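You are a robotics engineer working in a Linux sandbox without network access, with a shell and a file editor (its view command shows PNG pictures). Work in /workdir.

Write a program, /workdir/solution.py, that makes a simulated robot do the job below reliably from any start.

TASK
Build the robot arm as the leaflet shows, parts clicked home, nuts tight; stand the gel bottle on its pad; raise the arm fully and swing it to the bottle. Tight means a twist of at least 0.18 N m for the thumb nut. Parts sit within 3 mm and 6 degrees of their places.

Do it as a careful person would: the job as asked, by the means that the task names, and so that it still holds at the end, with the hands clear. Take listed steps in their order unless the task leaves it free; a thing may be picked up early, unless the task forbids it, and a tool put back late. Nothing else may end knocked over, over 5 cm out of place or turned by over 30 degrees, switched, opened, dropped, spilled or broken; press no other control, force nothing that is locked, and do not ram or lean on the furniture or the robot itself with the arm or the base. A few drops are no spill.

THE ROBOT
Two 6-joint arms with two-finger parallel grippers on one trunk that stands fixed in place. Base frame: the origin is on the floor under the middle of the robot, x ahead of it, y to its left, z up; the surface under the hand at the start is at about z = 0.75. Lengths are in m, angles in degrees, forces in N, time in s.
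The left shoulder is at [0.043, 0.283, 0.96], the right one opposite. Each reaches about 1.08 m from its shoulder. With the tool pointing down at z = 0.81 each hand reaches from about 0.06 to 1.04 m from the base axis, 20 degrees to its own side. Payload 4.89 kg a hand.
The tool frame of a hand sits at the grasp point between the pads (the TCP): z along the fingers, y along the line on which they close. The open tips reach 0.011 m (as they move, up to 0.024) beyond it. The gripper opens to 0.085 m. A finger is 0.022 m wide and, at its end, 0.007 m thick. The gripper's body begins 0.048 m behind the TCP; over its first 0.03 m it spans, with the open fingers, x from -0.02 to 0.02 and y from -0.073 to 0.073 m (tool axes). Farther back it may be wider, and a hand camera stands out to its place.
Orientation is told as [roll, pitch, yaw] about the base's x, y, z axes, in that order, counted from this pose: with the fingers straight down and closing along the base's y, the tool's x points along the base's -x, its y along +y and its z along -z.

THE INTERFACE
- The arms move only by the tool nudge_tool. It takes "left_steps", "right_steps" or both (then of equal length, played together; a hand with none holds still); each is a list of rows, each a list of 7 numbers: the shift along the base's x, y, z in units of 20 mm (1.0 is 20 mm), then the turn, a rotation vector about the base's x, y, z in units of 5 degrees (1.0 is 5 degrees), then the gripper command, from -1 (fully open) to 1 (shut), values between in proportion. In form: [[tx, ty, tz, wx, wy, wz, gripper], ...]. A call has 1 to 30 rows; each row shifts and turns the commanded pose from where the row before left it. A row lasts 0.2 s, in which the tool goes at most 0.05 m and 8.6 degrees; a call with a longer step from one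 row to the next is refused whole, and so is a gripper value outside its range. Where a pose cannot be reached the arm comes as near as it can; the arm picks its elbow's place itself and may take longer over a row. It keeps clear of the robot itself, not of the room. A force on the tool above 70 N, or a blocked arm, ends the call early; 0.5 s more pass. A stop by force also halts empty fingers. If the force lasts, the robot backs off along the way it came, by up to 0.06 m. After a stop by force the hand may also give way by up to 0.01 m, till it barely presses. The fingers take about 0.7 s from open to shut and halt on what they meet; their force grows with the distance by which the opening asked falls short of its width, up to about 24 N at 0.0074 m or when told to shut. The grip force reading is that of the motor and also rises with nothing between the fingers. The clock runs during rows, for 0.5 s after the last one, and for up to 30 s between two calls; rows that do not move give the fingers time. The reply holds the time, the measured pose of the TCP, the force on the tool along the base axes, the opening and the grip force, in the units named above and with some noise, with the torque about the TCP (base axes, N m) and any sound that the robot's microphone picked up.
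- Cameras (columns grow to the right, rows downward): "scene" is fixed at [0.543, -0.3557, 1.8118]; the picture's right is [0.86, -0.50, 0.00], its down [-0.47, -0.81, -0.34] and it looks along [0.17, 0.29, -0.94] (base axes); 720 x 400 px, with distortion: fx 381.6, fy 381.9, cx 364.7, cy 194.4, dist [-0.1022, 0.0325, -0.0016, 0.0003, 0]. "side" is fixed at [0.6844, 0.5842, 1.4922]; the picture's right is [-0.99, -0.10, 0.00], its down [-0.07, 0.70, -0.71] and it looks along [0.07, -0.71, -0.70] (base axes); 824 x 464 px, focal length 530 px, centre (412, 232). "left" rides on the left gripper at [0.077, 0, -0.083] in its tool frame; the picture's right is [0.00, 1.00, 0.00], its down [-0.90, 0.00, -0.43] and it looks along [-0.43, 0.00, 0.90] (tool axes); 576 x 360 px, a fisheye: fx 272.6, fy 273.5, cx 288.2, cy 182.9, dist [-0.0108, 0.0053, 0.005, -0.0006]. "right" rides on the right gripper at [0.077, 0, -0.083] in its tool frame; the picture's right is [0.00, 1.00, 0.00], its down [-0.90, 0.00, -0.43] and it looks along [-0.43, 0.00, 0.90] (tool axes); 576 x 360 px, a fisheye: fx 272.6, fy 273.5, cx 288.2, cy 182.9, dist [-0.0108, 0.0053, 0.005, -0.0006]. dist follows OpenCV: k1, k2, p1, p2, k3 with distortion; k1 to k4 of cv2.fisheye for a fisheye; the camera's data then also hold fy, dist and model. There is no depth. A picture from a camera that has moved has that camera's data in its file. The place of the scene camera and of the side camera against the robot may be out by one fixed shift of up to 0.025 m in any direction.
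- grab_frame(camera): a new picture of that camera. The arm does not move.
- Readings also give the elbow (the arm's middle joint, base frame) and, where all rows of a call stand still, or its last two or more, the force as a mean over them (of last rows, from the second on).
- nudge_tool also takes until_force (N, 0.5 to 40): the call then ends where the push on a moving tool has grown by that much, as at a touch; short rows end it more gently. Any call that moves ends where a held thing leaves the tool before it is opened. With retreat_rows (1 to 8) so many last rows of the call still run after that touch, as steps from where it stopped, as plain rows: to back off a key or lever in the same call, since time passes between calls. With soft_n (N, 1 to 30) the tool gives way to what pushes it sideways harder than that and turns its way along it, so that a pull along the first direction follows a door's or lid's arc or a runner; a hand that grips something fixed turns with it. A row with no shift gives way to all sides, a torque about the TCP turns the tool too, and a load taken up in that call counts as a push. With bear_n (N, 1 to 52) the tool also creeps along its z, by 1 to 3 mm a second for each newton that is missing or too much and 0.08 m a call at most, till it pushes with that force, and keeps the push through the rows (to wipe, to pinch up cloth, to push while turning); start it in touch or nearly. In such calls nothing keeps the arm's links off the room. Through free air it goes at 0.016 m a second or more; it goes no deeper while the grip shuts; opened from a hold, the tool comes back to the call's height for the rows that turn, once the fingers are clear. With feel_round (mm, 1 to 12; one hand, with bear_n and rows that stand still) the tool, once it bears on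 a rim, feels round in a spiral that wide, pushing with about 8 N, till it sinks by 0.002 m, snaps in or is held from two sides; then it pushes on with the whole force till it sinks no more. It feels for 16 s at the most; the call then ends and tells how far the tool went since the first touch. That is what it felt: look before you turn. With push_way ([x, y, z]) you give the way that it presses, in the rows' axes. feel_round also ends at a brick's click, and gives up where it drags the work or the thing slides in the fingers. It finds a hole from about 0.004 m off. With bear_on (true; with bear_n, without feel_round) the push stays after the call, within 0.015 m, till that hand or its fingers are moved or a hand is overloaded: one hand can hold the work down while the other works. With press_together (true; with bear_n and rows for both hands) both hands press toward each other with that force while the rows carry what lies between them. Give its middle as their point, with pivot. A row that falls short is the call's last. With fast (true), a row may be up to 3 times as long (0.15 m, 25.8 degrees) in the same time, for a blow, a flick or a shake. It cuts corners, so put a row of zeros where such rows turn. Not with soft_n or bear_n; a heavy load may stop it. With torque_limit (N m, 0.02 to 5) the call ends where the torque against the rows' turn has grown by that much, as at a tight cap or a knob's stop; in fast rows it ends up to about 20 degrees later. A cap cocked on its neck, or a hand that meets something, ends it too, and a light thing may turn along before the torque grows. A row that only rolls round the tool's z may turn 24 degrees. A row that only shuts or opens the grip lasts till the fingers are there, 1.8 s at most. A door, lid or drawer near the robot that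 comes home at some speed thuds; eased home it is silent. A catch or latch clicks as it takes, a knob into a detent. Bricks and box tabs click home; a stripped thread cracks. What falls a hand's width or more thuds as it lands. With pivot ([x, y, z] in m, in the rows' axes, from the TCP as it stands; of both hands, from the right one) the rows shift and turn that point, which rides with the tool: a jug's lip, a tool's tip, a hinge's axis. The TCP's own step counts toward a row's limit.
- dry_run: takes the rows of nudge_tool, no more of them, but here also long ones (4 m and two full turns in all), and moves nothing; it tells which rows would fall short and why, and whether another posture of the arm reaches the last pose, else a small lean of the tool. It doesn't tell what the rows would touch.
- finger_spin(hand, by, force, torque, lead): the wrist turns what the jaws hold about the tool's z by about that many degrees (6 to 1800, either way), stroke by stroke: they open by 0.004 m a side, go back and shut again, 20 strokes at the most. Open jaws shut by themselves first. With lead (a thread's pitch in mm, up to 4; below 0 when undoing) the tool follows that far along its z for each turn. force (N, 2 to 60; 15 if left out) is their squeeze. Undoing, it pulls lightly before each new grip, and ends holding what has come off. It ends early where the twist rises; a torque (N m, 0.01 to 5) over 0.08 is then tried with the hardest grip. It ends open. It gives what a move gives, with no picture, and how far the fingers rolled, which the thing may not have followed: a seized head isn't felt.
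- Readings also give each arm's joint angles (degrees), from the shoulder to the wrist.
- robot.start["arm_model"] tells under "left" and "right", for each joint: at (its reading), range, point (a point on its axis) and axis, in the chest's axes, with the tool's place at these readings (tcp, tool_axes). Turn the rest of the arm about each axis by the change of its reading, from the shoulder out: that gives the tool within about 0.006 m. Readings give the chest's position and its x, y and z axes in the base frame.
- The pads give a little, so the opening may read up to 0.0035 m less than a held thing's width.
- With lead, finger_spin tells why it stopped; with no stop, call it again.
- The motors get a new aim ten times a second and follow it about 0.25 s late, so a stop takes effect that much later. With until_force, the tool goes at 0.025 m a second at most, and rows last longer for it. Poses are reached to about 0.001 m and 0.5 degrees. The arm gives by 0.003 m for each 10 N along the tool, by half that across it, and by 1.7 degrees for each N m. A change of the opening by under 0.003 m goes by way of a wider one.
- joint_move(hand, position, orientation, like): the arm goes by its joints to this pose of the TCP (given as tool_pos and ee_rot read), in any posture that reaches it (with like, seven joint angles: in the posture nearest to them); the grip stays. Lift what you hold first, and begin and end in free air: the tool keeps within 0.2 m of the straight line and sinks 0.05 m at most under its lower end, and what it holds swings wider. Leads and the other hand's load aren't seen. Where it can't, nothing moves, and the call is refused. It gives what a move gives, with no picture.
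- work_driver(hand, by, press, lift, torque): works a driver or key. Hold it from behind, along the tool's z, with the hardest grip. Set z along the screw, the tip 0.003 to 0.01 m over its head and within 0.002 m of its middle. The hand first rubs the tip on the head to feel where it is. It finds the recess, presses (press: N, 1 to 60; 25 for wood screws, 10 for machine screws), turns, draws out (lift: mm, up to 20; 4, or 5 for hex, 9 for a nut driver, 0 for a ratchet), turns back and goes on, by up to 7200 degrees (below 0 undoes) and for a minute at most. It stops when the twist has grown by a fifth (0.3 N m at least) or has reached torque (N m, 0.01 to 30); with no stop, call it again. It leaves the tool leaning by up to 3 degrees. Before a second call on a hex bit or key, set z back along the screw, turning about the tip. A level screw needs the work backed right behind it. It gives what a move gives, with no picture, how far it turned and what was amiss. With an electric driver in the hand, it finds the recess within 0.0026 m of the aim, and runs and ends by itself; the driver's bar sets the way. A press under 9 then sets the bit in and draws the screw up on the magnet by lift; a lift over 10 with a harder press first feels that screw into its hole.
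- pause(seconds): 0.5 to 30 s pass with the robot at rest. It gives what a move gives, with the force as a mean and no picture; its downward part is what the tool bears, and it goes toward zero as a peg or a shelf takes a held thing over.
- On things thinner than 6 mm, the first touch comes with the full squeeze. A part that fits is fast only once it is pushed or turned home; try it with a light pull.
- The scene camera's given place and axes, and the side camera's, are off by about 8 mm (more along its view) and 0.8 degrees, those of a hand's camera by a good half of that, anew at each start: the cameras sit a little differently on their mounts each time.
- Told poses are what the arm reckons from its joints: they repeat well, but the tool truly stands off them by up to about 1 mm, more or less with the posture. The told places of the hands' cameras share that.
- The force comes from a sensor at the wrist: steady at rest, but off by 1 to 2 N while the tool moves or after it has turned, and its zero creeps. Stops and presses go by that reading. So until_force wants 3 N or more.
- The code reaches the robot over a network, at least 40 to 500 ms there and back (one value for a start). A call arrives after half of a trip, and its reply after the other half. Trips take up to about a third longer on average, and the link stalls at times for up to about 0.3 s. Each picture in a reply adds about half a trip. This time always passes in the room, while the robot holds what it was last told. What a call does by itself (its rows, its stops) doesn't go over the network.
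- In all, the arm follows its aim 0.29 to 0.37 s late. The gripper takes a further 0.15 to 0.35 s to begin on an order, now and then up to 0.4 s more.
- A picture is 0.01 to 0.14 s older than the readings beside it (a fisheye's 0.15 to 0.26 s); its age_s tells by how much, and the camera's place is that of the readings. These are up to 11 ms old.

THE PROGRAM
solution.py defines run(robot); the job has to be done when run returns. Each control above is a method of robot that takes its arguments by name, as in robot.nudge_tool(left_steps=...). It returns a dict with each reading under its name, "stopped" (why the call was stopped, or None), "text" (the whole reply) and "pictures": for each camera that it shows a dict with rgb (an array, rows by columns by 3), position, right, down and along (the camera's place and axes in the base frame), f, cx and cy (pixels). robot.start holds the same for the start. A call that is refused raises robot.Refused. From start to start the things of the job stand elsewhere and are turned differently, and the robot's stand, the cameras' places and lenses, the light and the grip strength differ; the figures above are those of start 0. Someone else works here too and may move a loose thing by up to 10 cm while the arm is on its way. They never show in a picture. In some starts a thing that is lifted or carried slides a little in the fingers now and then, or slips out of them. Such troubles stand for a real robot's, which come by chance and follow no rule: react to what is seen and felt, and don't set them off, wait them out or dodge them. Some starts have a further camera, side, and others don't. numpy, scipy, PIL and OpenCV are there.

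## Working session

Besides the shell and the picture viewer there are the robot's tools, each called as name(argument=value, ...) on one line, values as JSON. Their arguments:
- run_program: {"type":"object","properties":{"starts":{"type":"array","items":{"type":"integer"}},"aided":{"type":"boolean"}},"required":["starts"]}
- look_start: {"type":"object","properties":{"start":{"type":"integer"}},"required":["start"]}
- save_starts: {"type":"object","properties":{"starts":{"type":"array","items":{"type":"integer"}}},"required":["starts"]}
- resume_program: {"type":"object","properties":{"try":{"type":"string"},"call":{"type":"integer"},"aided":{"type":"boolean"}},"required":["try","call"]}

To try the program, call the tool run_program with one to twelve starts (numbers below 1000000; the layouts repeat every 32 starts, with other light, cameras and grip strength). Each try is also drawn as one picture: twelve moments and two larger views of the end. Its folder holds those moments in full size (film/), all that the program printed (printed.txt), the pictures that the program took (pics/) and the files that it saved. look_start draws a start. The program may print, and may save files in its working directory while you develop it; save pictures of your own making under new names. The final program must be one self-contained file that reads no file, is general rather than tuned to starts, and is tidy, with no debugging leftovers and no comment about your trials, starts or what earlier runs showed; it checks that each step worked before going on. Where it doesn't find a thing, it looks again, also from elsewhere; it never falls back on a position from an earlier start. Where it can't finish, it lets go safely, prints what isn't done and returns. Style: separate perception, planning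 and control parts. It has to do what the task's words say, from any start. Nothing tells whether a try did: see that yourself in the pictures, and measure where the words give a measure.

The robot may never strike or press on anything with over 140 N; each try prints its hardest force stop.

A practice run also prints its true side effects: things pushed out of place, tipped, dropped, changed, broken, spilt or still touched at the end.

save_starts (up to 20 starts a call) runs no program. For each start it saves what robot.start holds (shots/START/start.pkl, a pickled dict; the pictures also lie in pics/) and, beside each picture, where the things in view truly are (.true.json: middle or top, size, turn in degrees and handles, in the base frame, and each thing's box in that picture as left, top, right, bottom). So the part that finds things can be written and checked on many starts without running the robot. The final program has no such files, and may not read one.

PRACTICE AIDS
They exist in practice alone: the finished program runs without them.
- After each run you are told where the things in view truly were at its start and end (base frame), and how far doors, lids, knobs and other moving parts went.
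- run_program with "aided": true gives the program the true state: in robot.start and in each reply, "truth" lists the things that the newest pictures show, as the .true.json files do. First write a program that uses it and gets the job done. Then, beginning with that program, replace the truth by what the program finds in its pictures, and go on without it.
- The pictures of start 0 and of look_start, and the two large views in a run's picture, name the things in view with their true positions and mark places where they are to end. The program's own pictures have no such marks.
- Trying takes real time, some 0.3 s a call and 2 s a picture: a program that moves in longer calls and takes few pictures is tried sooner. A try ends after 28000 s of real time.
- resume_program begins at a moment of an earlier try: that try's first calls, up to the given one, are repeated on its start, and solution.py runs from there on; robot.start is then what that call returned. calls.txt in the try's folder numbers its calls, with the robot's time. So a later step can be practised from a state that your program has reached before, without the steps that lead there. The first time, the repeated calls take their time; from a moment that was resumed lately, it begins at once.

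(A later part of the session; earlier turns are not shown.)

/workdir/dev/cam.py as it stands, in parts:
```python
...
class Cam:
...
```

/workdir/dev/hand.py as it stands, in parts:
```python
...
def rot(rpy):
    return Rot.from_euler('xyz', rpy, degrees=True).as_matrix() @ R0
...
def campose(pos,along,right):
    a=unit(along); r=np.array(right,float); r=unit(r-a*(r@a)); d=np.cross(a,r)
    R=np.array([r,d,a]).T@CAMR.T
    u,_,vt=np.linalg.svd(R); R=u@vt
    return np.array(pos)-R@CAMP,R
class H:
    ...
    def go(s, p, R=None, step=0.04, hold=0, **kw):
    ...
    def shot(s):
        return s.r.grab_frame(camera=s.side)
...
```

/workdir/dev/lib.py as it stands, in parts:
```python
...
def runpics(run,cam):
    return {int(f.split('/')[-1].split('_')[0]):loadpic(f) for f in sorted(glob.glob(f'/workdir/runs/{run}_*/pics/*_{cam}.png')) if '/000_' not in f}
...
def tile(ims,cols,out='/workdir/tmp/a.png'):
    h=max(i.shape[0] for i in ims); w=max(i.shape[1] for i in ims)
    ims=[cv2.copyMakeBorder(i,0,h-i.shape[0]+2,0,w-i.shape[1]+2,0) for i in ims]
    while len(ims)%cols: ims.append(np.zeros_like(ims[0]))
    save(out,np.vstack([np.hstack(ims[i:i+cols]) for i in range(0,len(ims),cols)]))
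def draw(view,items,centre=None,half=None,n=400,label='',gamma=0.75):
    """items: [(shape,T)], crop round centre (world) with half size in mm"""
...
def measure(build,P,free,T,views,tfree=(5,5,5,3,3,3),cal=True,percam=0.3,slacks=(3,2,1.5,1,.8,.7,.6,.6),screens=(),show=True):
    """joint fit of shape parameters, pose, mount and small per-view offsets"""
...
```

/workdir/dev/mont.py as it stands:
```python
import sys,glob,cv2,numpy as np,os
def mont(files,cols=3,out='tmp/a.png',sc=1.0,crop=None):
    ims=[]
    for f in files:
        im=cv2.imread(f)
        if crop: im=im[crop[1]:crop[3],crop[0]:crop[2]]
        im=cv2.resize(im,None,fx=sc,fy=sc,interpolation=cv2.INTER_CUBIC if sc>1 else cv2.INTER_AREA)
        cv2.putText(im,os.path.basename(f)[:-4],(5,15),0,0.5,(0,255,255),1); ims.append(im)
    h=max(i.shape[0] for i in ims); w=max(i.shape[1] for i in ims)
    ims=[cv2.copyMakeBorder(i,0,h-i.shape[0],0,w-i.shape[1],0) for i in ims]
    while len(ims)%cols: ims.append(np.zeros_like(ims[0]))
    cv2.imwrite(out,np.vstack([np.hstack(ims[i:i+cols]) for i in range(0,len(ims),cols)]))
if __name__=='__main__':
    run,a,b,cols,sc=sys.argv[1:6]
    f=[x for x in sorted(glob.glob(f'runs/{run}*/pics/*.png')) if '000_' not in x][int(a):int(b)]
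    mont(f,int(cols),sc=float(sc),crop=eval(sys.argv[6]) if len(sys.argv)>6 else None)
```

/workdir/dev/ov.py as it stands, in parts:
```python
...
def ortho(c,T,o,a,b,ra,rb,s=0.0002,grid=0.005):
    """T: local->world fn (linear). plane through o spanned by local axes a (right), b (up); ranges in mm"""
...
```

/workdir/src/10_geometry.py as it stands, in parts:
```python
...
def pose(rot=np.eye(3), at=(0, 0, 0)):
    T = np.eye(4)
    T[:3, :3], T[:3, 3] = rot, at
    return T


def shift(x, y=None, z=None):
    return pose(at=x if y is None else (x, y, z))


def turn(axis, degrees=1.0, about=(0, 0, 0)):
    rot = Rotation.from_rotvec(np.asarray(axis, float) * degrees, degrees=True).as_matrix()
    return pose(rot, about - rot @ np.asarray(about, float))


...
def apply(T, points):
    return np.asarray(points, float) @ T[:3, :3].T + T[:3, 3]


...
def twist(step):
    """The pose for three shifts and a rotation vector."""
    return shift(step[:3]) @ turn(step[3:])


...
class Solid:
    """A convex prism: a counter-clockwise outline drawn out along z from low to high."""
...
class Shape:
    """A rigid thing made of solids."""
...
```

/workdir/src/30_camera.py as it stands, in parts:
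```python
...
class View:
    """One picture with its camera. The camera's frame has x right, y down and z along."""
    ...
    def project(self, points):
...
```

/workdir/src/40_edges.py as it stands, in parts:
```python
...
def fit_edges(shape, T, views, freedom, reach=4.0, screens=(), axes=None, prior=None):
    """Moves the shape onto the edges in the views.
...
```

View /workdir/tmp/a.png

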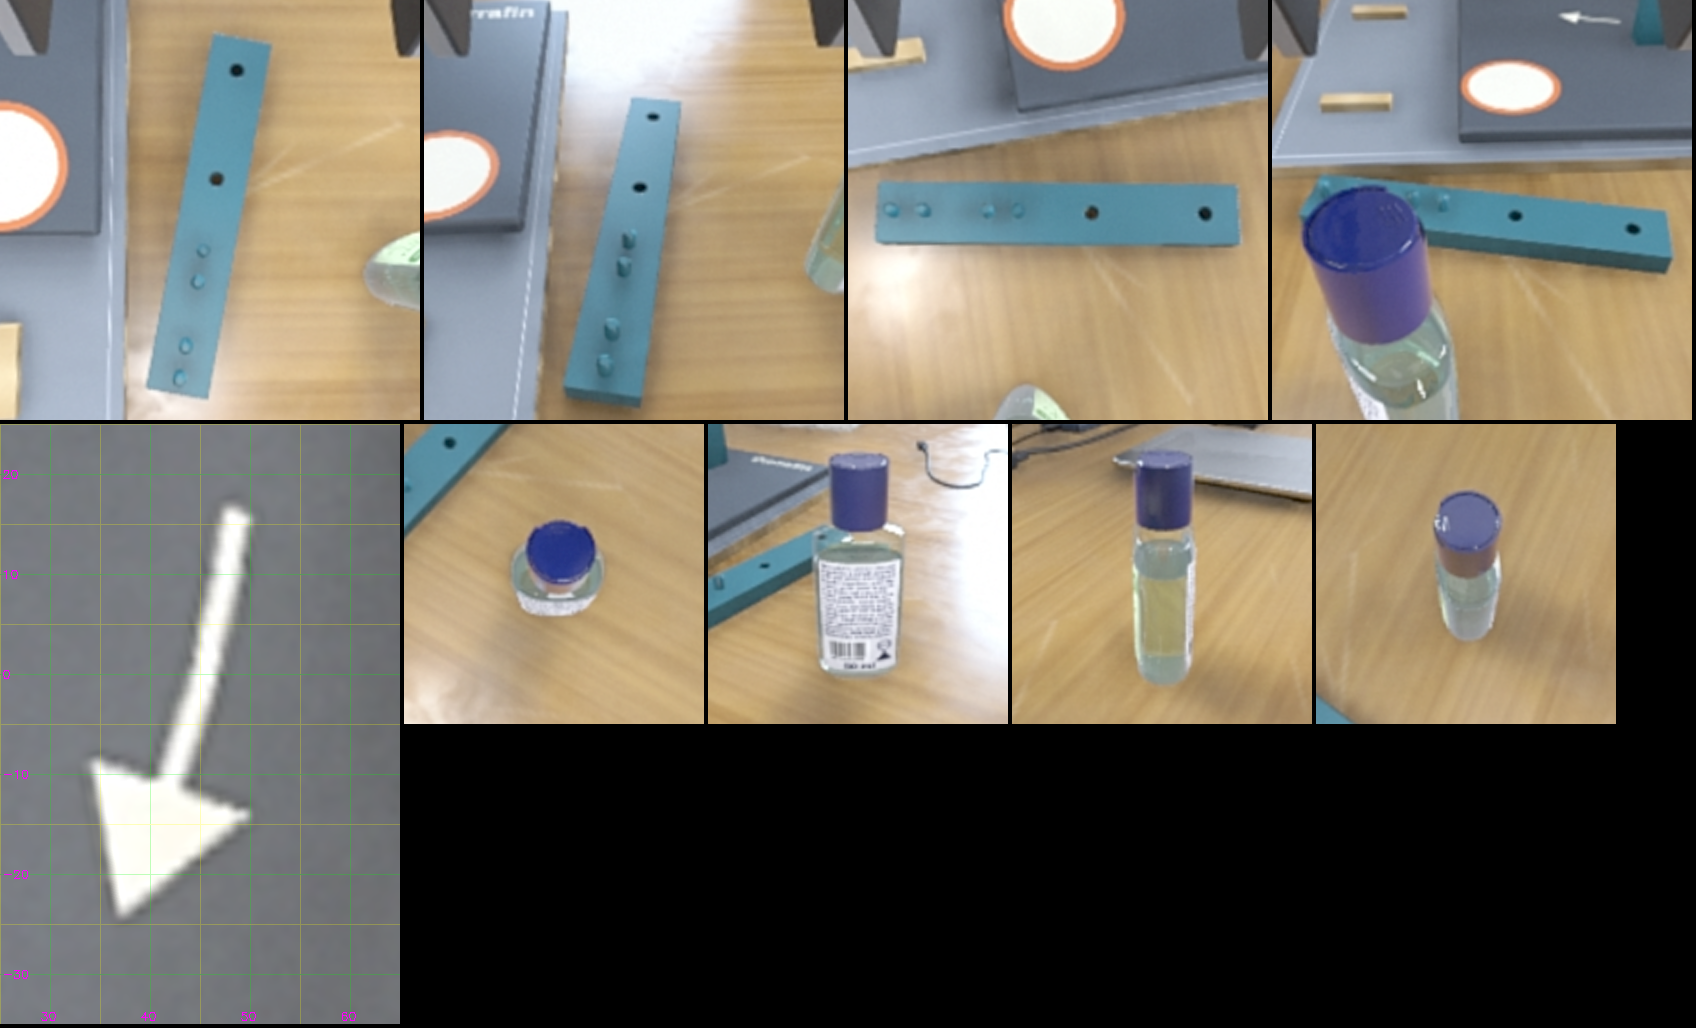

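```bash
cd /workdir; cat > tmp/mparts.py <<'E'
import sys; sys.path.insert(0,'dev')
from lib import *
fing=Shape([box(30,(40,90),(-70,14),'black'),box(30,(-90,-40),(-70,14),'black'),box(80,150,(-90,-45),'black')])
CAM=pose(np.array([[0,1,0],[-0.902,0,-0.4317],[-0.4317,0,0.902]]).T,(77,0,-83))
def views(side,m):
    V={k:View(p,twist(m)) for k,p in runpics('008',side).items()}
    for v in V.values(): v.screens=[(fing,v.pose@inv(CAM),0)]
    return V
G=lambda P:type('g',(),P)
side=turn(Y,90)
def cell(P): g=G(P); return Shape([rod((0,0),g.d,(-g.l/2,g.r),'blue',frame=shift(0,0,9)@side),rod((0,0),g.d,(g.r,g.l/2),'red',frame=shift(0,0,9)@side)],1.5)
def cw(P): g=G(P); return Shape([box(g.a,g.b,(0,g.h),'brass')],1.5)
def nut(P): g=G(P); return Shape([rod((0,0),g.d,(0,g.h),'black'),rod((0,0),g.hole,(g.h,g.h+.1),'black')],1.5)
def motor(P): g=G(P); return Shape([box(g.a,g.b,(0,g.h),'c'),rod((0,0),g.d,(g.h,g.h2),'c'),rod((0,0),g.d2,(g.h2,g.h3),'c'),rod((0,0),g.d3,(g.h3,g.h4),'c')],1.5)
def block(P): g=G(P); return Shape([box(g.a,g.b,(0,g.h),'c'),rod((0,0),g.d,(g.h,g.h2),'c')]+[rod((s*g.px,t*g.py),g.pd,(g.h,g.ph),'c') for s in(-1,1) for t in(-1,1)],1.5)
def jaw(P): g=G(P); return Shape([box((-g.l/2,g.x1),g.w1,(0,g.h1),'c'),box((g.x1,g.x2),g.w2,(g.z2,g.h2),'c'),box((g.x2,g.l/2),g.w3,(g.z3,g.h3),'c')],1.5)
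def fore(P): g=G(P); return Shape([box(g.l,g.w,(0,g.h),'c')]+[rod((x,0),g.hd,(g.h,g.h+.1),'c') for x in(g.o1,g.o2)]+[rod((x,0),g.pd,(g.h,g.ph),'c') for x in(g.p1,g.p2,g.p3,g.p4)],1.5)
def bottle(P):
    g=G(P); a=(np.arange(32)+.5)*np.pi/16; e=np.c_[g.a/2*np.sign(np.cos(a))*abs(np.cos(a))**.8,g.b/2*np.sign(np.sin(a))*abs(np.sin(a))**.8]
    return Shape([Solid(e,0,g.h,'c',smooth=True),rod((0,0),g.d,(g.c0,g.c1),'c')],1.5)
L=views('left',[6.4,.7,-6.2,.25,0,-.07]); R=views('right',[7.2,.1,-9.7,-.4,.17,-.05])
at=lambda x,y,z,a:shift(x,y,z)@turn(Z,a)
J=[('cell',cell,dict(d=18,l=65,r=20.5),at(722,280,750,93),L),('cw',cw,dict(a=26,b=30,h=18),at(817,135,760,-90),L),('nut',nut,dict(d=24.5,h=12,hole=6.5),at(750,158,760,0),L),
('wrist',motor,dict(a=28,b=22,h=17,d=16,h2=33,d2=15,h3=36,d3=6,h4=38),at(668,143,760,162),L),('block',block,dict(a=28,b=58,h=13,d=14,h2=15,px=7,py=22,pd=5,ph=20),at(688,89,760,73),L),
('jaw',jaw,dict(l=70,x1=-6,w1=13,h1=13,x2=17,w2=9,z2=1,h2=12,w3=11,z3=0.5,h3=12.5),at(692,-16,760,-90),L),
('shoulder',motor,dict(a=36,b=26,h=44,d=22,h2=69,d2=21,h3=73,d3=8,h4=75),at(647,-58,760,141.5),L),
('fore',fore,dict(l=165,w=28,h=12,hd=6.5,o1=-67,o2=-15,pd=5,ph=19,p1=18,p2=32,p3=61,p4=75),at(736,-359,750,169),R),
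('bottle',bottle,dict(a=38,b=25,h=70,d=23,c0=76,c1=102),at(710,-449,750,120),R)]
ims=[]
for n,b,P,T,V in J:
    if len(sys.argv)>1 and n not in sys.argv: continue
    sh=b(P); c=apply(T,sh.middle)
    ks=sorted(V,key=lambda k:np.linalg.norm(V[k].project(c)-[288,145])+np.linalg.norm(V[k].eye-c)*.5)[:7 if V is L else 5]
    vs=[V[k] for k in ks]
    T=fit_edges(sh,T,vs,[2,2,1,.1,.1,1],4).pose
    print(n); Q,T=measure(b,P,list(P),T,vs,tfree=(3,3,.5,.3,.3,3),cal=False,percam=.2,slacks=(2.5,2,1.5,1,.8,.6,.6))
    ims+=[draw(v,[(b(Q),T)],c,sh.radius*1.1,300,n) for v in vs[:2]]
tile(ims,6)
E
python3 tmp/mparts.py
```

```text
cell
rms 0.22 pose [721.66 279.69 749.03  -0.     0.    93.26] mount [ 6.4   0.7  -6.2   0.25  0.   -0.07] dv [0.09 0.1  0.09 0.02 0.02 0.01]
d=18.32, l=63.58, r=20.22
cw
rms 0.21 pose [816.73 135.56 759.55  -0.01  -0.01 -90.07] mount [ 6.4   0.7  -6.2   0.25 -0.   -0.07] dv [0.1  0.07 0.08 0.02 0.02 0.  ]
a=25.59, b=29.67, h=16.98
nut
rms 0.24 pose [749.74 158.72 763.13   0.06   0.16   2.66] mount [ 6.4   0.82 -6.23  0.21  0.01 -0.06] dv [0.08 0.13 0.02 0.02 0.01 0.  ]
d=24.73, h=9.74, hole=6.34
wrist
rms 0.24 pose [667.63 143.45 760.08   0.19  -0.   161.7 ] mount [ 6.53  0.78 -6.25  0.22  0.04 -0.08] dv [0.1  0.15 0.06 0.03 0.02 0.  ]
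a=28.15, b=22.01, h=14.84, d=16.06, h2=32.69, d2=15.47, h3=34.87, d3=5.50, h4=38.69
block
rms 0.23 pose [687.48  89.46 759.62   0.19   0.1   72.56] mount [ 6.4   0.7  -6.2   0.25 -0.   -0.07] dv [0.09 0.11 0.09 0.02 0.02 0.01]
a=27.85, b=57.73, h=12.30, d=13.46, h2=16.32, px=7.00, py=22.47, pd=4.55, ph=19.50
jaw
rms 0.25 pose [691.62 -15.28 759.56  -0.16  -0.12 -90.29] mount [ 6.4   0.7  -6.2   0.25 -0.   -0.07] dv [0.05 0.11 0.05 0.02 0.01 0.01]
l=69.47, x1=-6.38, w1=12.81, h1=12.40, x2=16.71, w2=8.89, z2=0.15, h2=12.24, w3=11.56, z3=0.65, h3=11.23
shoulder
rms 0.26 pose [646.86 -57.51 759.19  -0.04   0.09 140.95] mount [ 6.4   0.7  -6.2   0.25 -0.   -0.07] dv [0.1  0.07 0.13 0.02 0.01 0.01]
a=35.82, b=25.58, h=43.80, d=22.73, h2=69.88, d2=20.69, h3=72.66, d3=5.34, h4=74.67
fore
rms 0.18 pose [ 736.37 -359.33  749.58    0.2    -0.65  169.18] mount [ 7.2   0.1  -9.7  -0.4   0.17 -0.05] dv [0.08 0.11 0.09 0.03 0.02 0.03]
l=164.82, w=27.85, h=11.02, hd=5.64, o1=-66.81, o2=-14.70, pd=5.84, ph=18.75?, p1=18.33, p2=32.29, p3=60.57, p4=74.66
bottle
rms 0.3 pose [ 709.8  -449.5   749.47    0.09   -0.28  122.9 ] mount [ 7.2   0.1  -9.7  -0.4   0.17 -0.05] dv [0.09 0.12 0.09 0.02 0.01 0.01]
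a=35.37, b=26.49, h=69.97?, d=22.55, c0=76.28?, c1=101.46?
```

View /workdir/tmp/a.png

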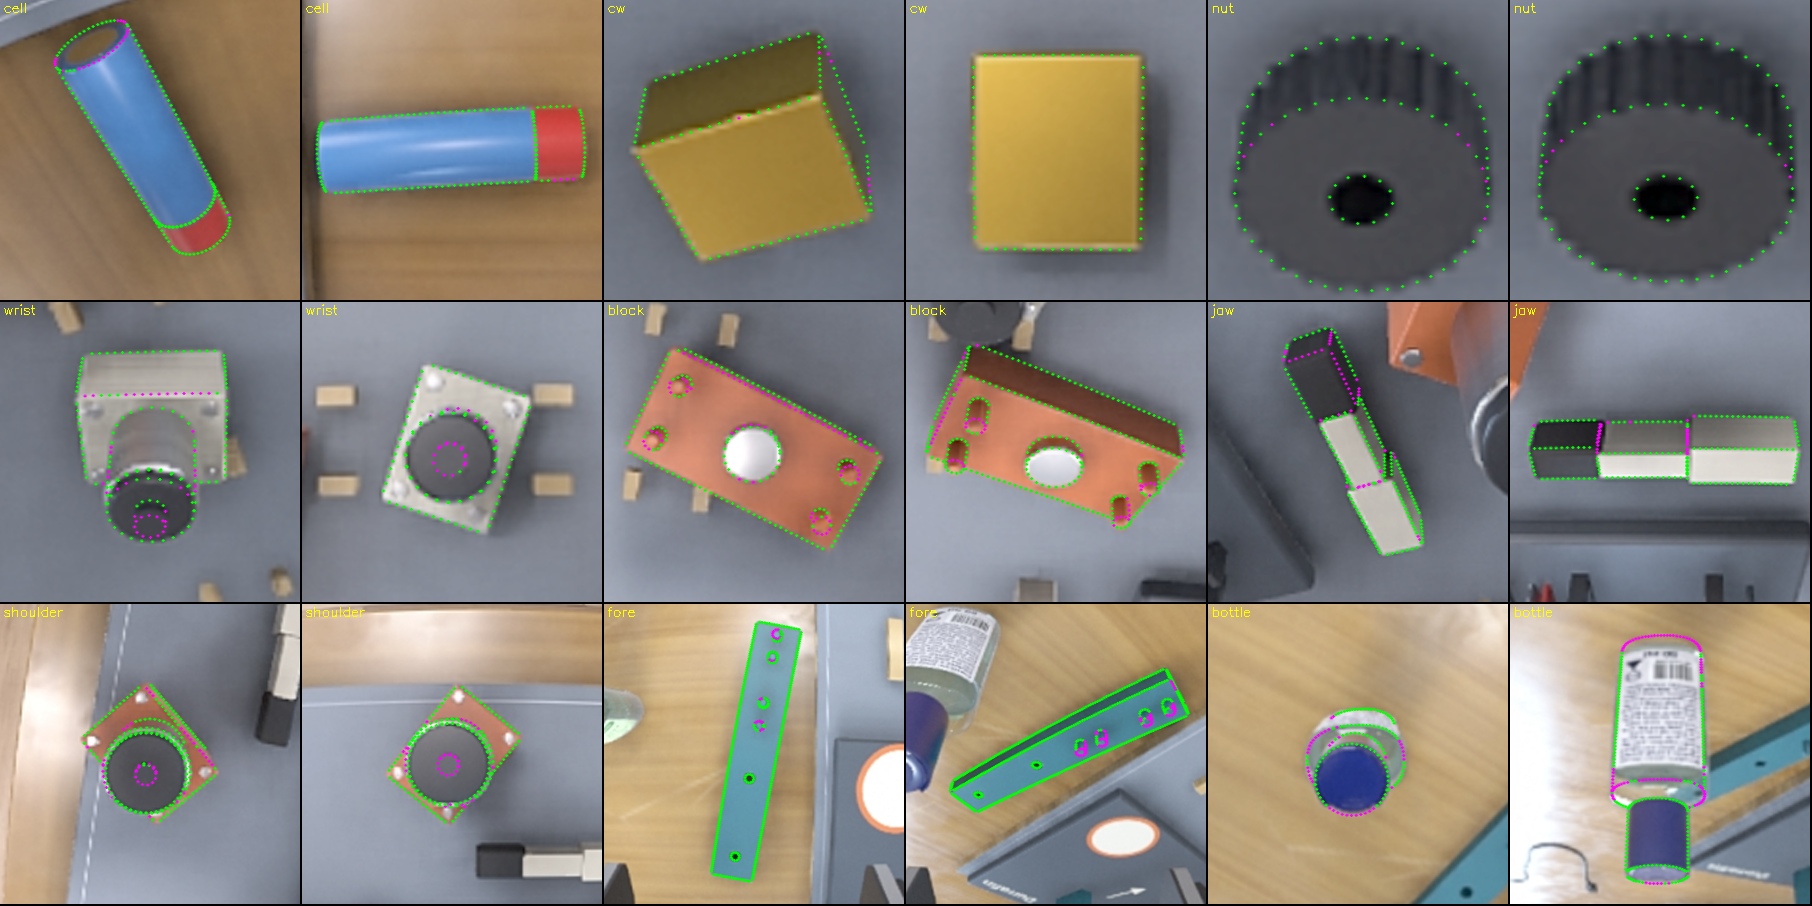

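```bash
cd /workdir
cat > solution.py <<'E'
import sys; sys.path.insert(0,'/workdir/dev')
from hand import *
def run(robot):
    L = H(robot, 'left'); R = H(robot, 'right')
    L.go([0.6,0.12,1.0],rot([0,0,90]))
    p,Rr=campose([0.6,-0.08,1.0],[0,1,0.1],[-1,0,0]); R.go([0.6,-0.25,1.1]); R.go(p+[0,-0.1,0],Rr); R.go(p,Rr,hold=2)
    for g in (-1,0,0.7,1):
        L.g=g; o=L.go(L.p,hold=5); L.shot(); R.shot(); print(g,o['left_finger_gap'],o['left_finger_force'],o['left_tool_pos'],o['left_ee_rot'])
    L.g=0.4; o=L.go(L.p,rot([0,0,0]),hold=3); R.shot();L.shot(); print(o['left_finger_gap'],o['left_tool_pos'],o['left_ee_rot'])
    for (x,y,z),yaw,w,tip in [((817,135.5,760),0,26,4),((749.7,158.7,760),0,25,5),((691.6,-15.3,760),90,13,3),((667.6,143.4,760),-18.3,22,6)]:
        L.g=1-2*(w+16)/85
        P=np.array([x,y,z+tip+24])/1000; Q=rot([0,0,yaw+(90 if w==26 else 0)])
        L.go(P+[0,0,0.12],Q); L.go(P+[0,0,0.02]); L.go(P,step=0.01,hold=1); L.shot()
        L.g=1; o=L.go(P,hold=4); print(w,o['left_finger_gap'],o['left_finger_force'],o['left_ft_force'])
        o=L.go(P+[0,0,0.12],hold=1); print(o['left_finger_gap'],o['left_ft_force']); L.shot()
        L.go([0.6,0.12,1.05],rot([0,0,0])); L.go([0.6,0.08,1.02],rot([-55,0,0]),hold=2); R.shot()
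        L.go([0.6,0.12,1.05],rot([0,0,0])); L.go(P+[0,0,0.12],Q); L.go(P+[0,0,0.01]); o=L.go(P-[0,0,0.004],step=0.002,until_force=4); print(o['stopped'],o['left_tool_pos'],P,o['left_ft_force'])
        L.g=1-2*(w+16)/85; L.go(L.p,hold=3); L.go(P+[0,0,0.12])
    print(o['text'])
E
```

```text
(no output)
```

run_program(starts=[17])

```text
start 17: the program ran to its end; ended at 139 s after 85 calls; force stops 5, the hardest at 91 N; side effects: none; picture: runs/009_start17/film.png
truly, at the start (base frame, m): arm base middle [0.82, -0.14, 0.796], turned -90.0 degrees; teal forearm middle [0.736, -0.359, 0.76], turned 169.0 degrees; hand gel bottle middle [0.71, -0.449, 0.794], turned 120.0 degrees; blue cell middle [0.803, 0.216, 0.769], turned 174.0 degrees; blue cell middle [0.722, 0.28, 0.759], turned 93.0 degrees; battery cover middle [0.934, 0.077, 0.772], turned 172.0 degrees; orange shoulder motor middle [0.647, -0.058, 0.797], turned 142.0 degrees; brass counterweight middle [0.817, 0.135, 0.769], turned -90.0 degrees; thumb nut middle [0.75, 0.158, 0.767], turned 6.0 degrees; thumb nut middle [0.638, 0.261, 0.757], turned -49.0 degrees; cream wrist motor middle [0.668, 0.143, 0.779], turned 162.0 degrees; orange gripper block middle [0.688, 0.089, 0.77], turned 73.0 degrees; jaw middle [0.6, 0.142, 0.756], turned -87.0 degrees; jaw middle [0.692, -0.016, 0.766], turned -90.0 degrees; upper arm middle [0.857, -0.074, 0.82], turned to -0.0 degrees (shut 0.0, open 25.0); arm kit board middle [0.772, -0.04, 0.758], turned -90.0 degrees
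truly, at the end (base frame, m): arm base middle [0.82, -0.14, 0.796], turned -90.0 degrees; teal forearm middle [0.736, -0.359, 0.76], turned 169.0 degrees; hand gel bottle middle [0.71, -0.449, 0.794], turned 120.0 degrees; blue cell middle [0.803, 0.216, 0.769], turned 174.0 degrees; blue cell middle [0.722, 0.28, 0.759], turned 93.0 degrees; battery cover middle [0.934, 0.077, 0.772], turned 172.0 degrees; orange shoulder motor middle [0.647, -0.058, 0.797], turned 142.0 degrees; brass counterweight middle [0.818, 0.135, 0.769], turned -90.0 degrees; thumb nut middle [0.75, 0.159, 0.767], turned 7.0 degrees; thumb nut middle [0.638, 0.261, 0.757], turned -49.0 degrees; cream wrist motor middle [0.668, 0.143, 0.779], turned 162.0 degrees; orange gripper block middle [0.688, 0.089, 0.77], turned 73.0 degrees; jaw middle [0.6, 0.142, 0.756], turned -87.0 degrees; jaw middle [0.692, -0.016, 0.766], turned -90.0 degrees; arm kit board middle [0.772, -0.04, 0.758], turned -90.0 degrees; rechargeable battery middle [0.887, 0.279, 0.778], turned 95.0 degrees
truly, parts that move: upper arm turns from 0 (shut) to 25 (open) degrees: -0 at the start, -0 to -0 on the way, -0 at the end; blue press top turns from 0 (shut) to 20 (open) degrees: 0 at the start, 0 to 0 on the way, 0 at the end; arm turntable turns from 0 (shut) to 24 (open) degrees: 0 at the start, 0 to 0 on the way, 0 at the end
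-1 0.0851 0.0 [0.6, 0.1196, 1.0005] [0.0, 0.1, 90.0]
0 0.0422 0.1 [0.6, 0.1196, 1.0005] [0.0, 0.1, 90.0]
0.7 0.0125 0.1 [0.6, 0.1196, 1.0005] [0.0, 0.1, 90.0]
1 0.0 25.6 [0.6, 0.1196, 1.0005] [0.0, 0.1, 90.0]
0.0259 [0.5999, 0.1195, 1.0006] [-0.2, 0.2, 0.2]
26 0.0301 35.9 [1.4, -4.1, -4.3]
0.0301 [2.2, -4.0, -5.1]
stopped in row 8 (left hand): the force on the tool changed by as much as was asked; the commanded pose now lies on the row's line, as far along as the tool got [0.8171, 0.1352, 0.788] [0.817  0.1355 0.788 ] [1.0, 0.1, 0.1]
25 0.0253 35.5 [-2.1, 4.5, 4.5]
0.0253 [-1.1, 4.6, 4.1]
stopped in row 8 (left hand): the force on the tool changed by as much as was asked; the commanded pose now lies on the row's line, as far along as the tool got [0.7504, 0.159, 0.789] [0.7497 0.1587 0.789 ] [1.0, -0.5, 1.6]
13 0.0 28.7 [13.4, 10.3, -3.0]
0.0 [15.1, 10.8, -10.6]
None [0.6711, 0.0164, 0.9338] [ 0.6916 -0.0153  0.787 ] [-0.1, -0.6, -0.1]
22 0.0 28.7 [-0.9, -0.5, 0.0]
0.0 [-1.0, -0.6, 0.1]
stopped in row 1 (left hand): the force on the tool changed by as much as was asked; the commanded pose now lies on the row's line, as far along as the tool got [0.667, 0.1436, 0.8216] [0.6676 0.1434 0.79  ] [0.0, 0.2, 1.3]
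clock: 135.5
left_tool_pos: [0.667, 0.1436, 0.8216]
left_ee_rot: [0.0, 0.1, -18.1]
left_ft_force: [0.0, 0.2, 1.3]
left_wrist_torque: [-0.03, 0.01, -0.01]
left_finger_gap: 0.0
left_finger_force: 21.3
left_joint angles: [12.9, 35.4, 0.0, 92.9, 128.2, 90.0, -5.2]
left_elbow: [0.298, 0.3581, 1.3062]
right_tool_pos: [0.5394, 0.0777, 1.1109]
right_ee_rot: [-42.7, -63.5, 135.0]
right_ft_force: [2.2, 0.8, -2.5]
right_wrist_torque: [0.11, 0.2, 0.34]
right_finger_gap: 0.0794
right_finger_force: 0.1
right_joint angles: [15.3, 18.9, 0.0, 107.8, 165.5, 24.9, -67.1]
right_elbow: [0.1909, -0.377, 1.362]
left joints allow a turn about the tool's z of: [170.0, -180.0]
chest position: [-0.0002, -0.0, 0.9599]
chest axes: [[1.0, 0.0, 0.0001], [0.0, 1.0, 0.0001], [-0.0001, -0.0001, 1.0]]
stops so far: 5, the hardest at 91 N
stopped in row 1 (left hand): the force on the tool changed by as much as was asked; the commanded pose now lies on the row's line, as far along as the tool got
```

```bash
cd /workdir; python3 dev/mont.py 009 0 20 4 0.8
```

```text
(no output)
```

View /workdir/tmp/a.png

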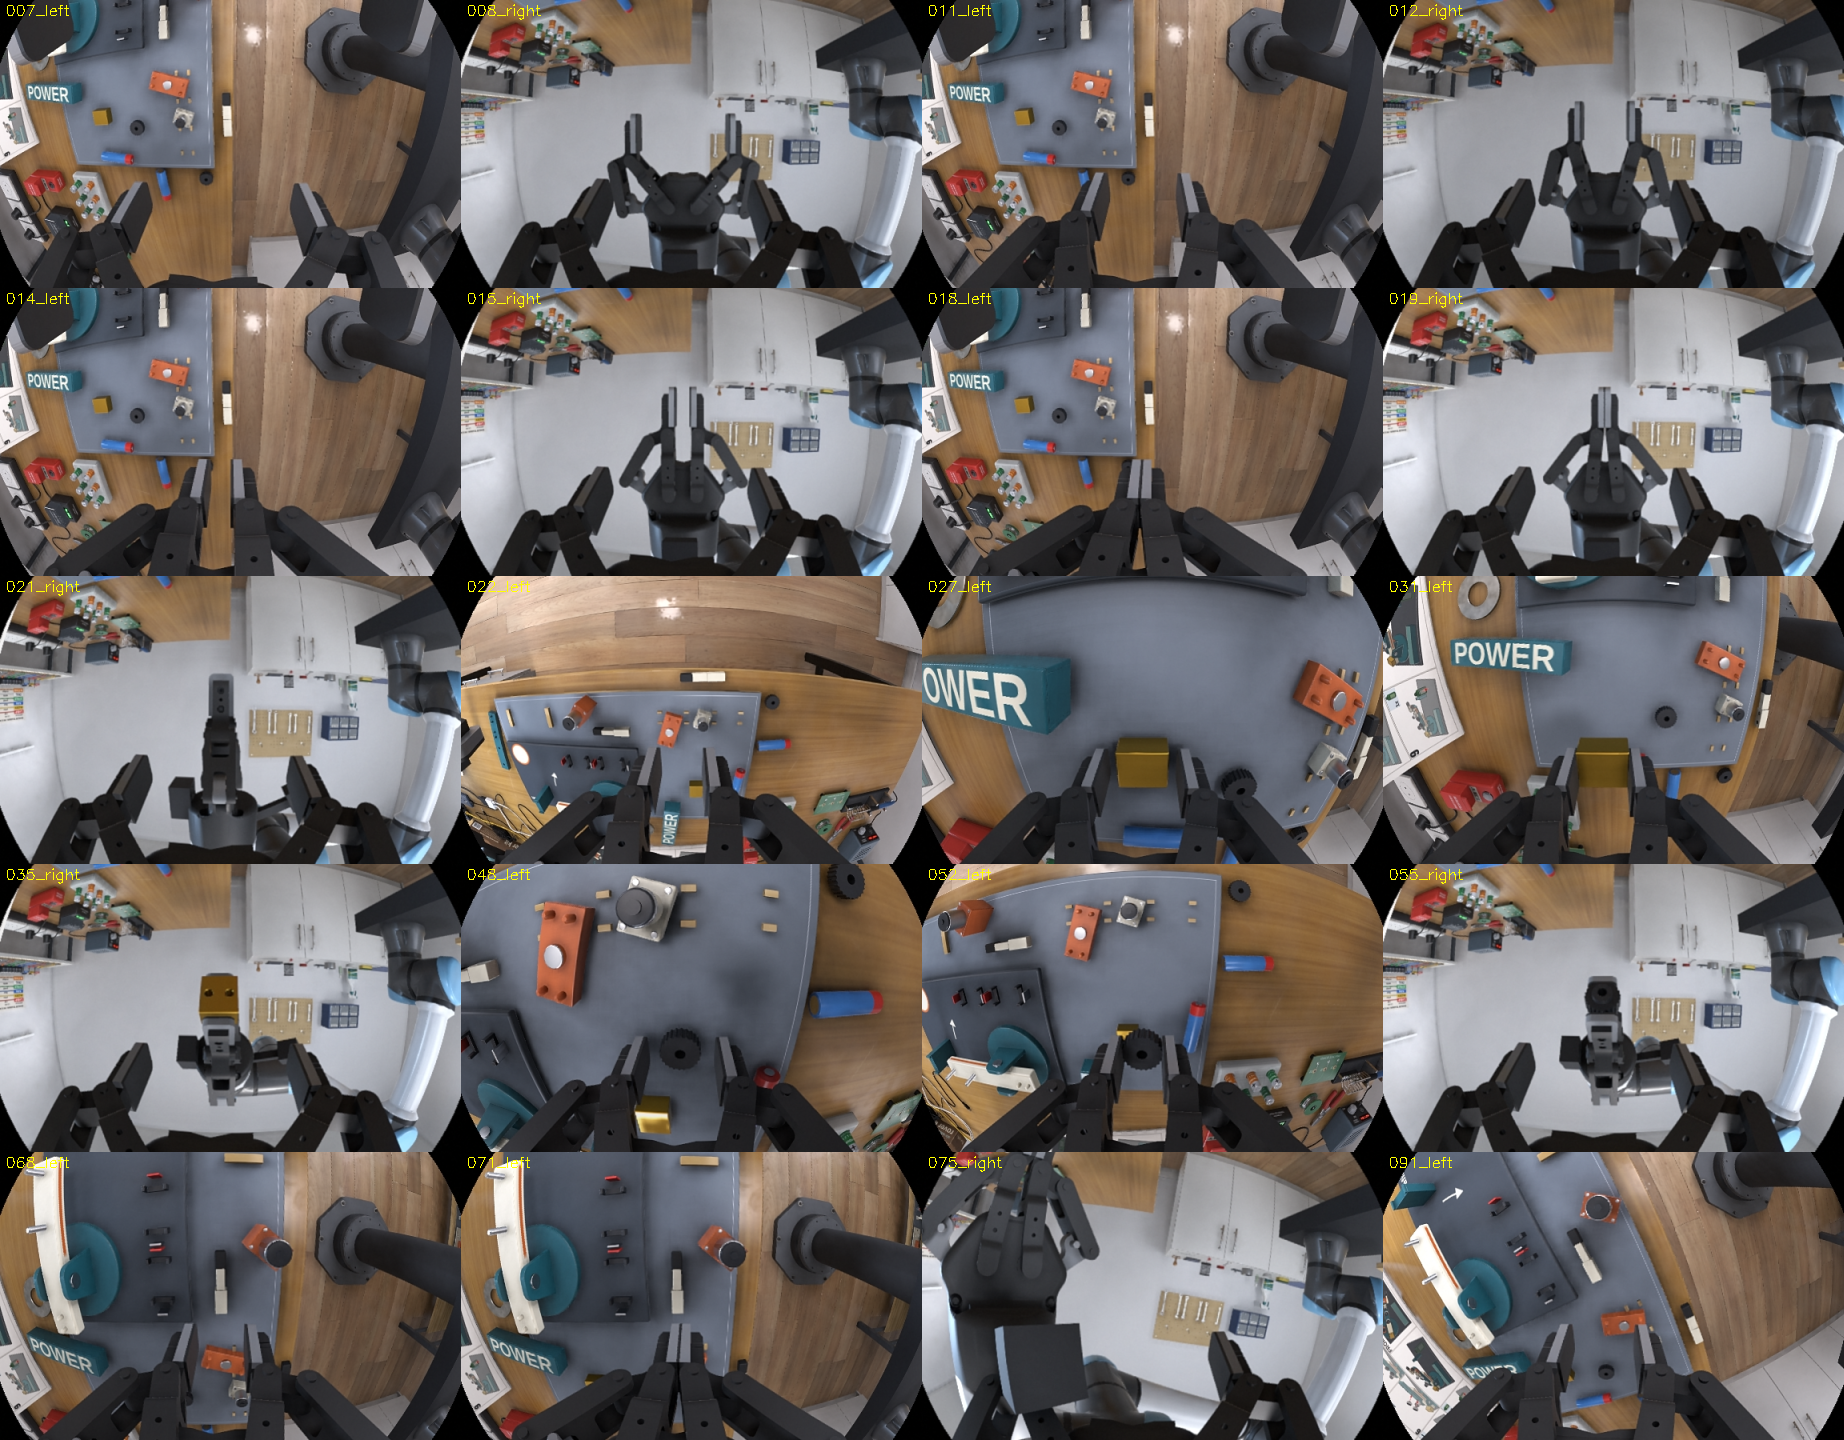

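```bash
cd /workdir; cat > tmp/t.py <<'E'
import sys; sys.path.insert(0,'dev')
from lib import *
import cam,ov
from hand import rot
pics=runpics('009','right')
def C(k):
    v=View(pics[k],twist([7.2,.1,-9.7,-.4,.17,-.05])); c=cam.Cam(pics[k]); c.p=v.pose[:3,3]/1000; c.R=v.pose[:3,:3]; return c
T=pose(rot([0,.1,90]),(600,119.6,1000.5)); TT=lambda p:apply(T,np.array(p)*1000)/1000
s=np.sign(apply(inv(T),C(8).p*1000)[0]); print(s)
T2=pose(rot([-.2,.2,.2]),(599.9,119.5,1000.6)); TT2=lambda p:apply(T2,np.array(p)*1000)/1000
L=runpics('009','left')
ov.tile([[ov.ortho(C(8),TT,(s*13,0,0),1,2,(-85,85),(-110,30),s=0.00025),ov.ortho(C(15),TT,(s*13,0,0),1,2,(-70,70),(-110,30),s=0.00025),ov.ortho(C(21),TT2,(0,-25,0),0,2,(-40,90),(-110,30),s=0.00025)],
[cv2.resize(((L[k]['rgb'][180:,100:476]/255.)**.6*255).astype(np.uint8),None,fx=2.4,fy=2.4,interpolation=cv2.INTER_CUBIC) for k in (7,14)]])
E
python3 tmp/t.py
```

```text
1.0
```

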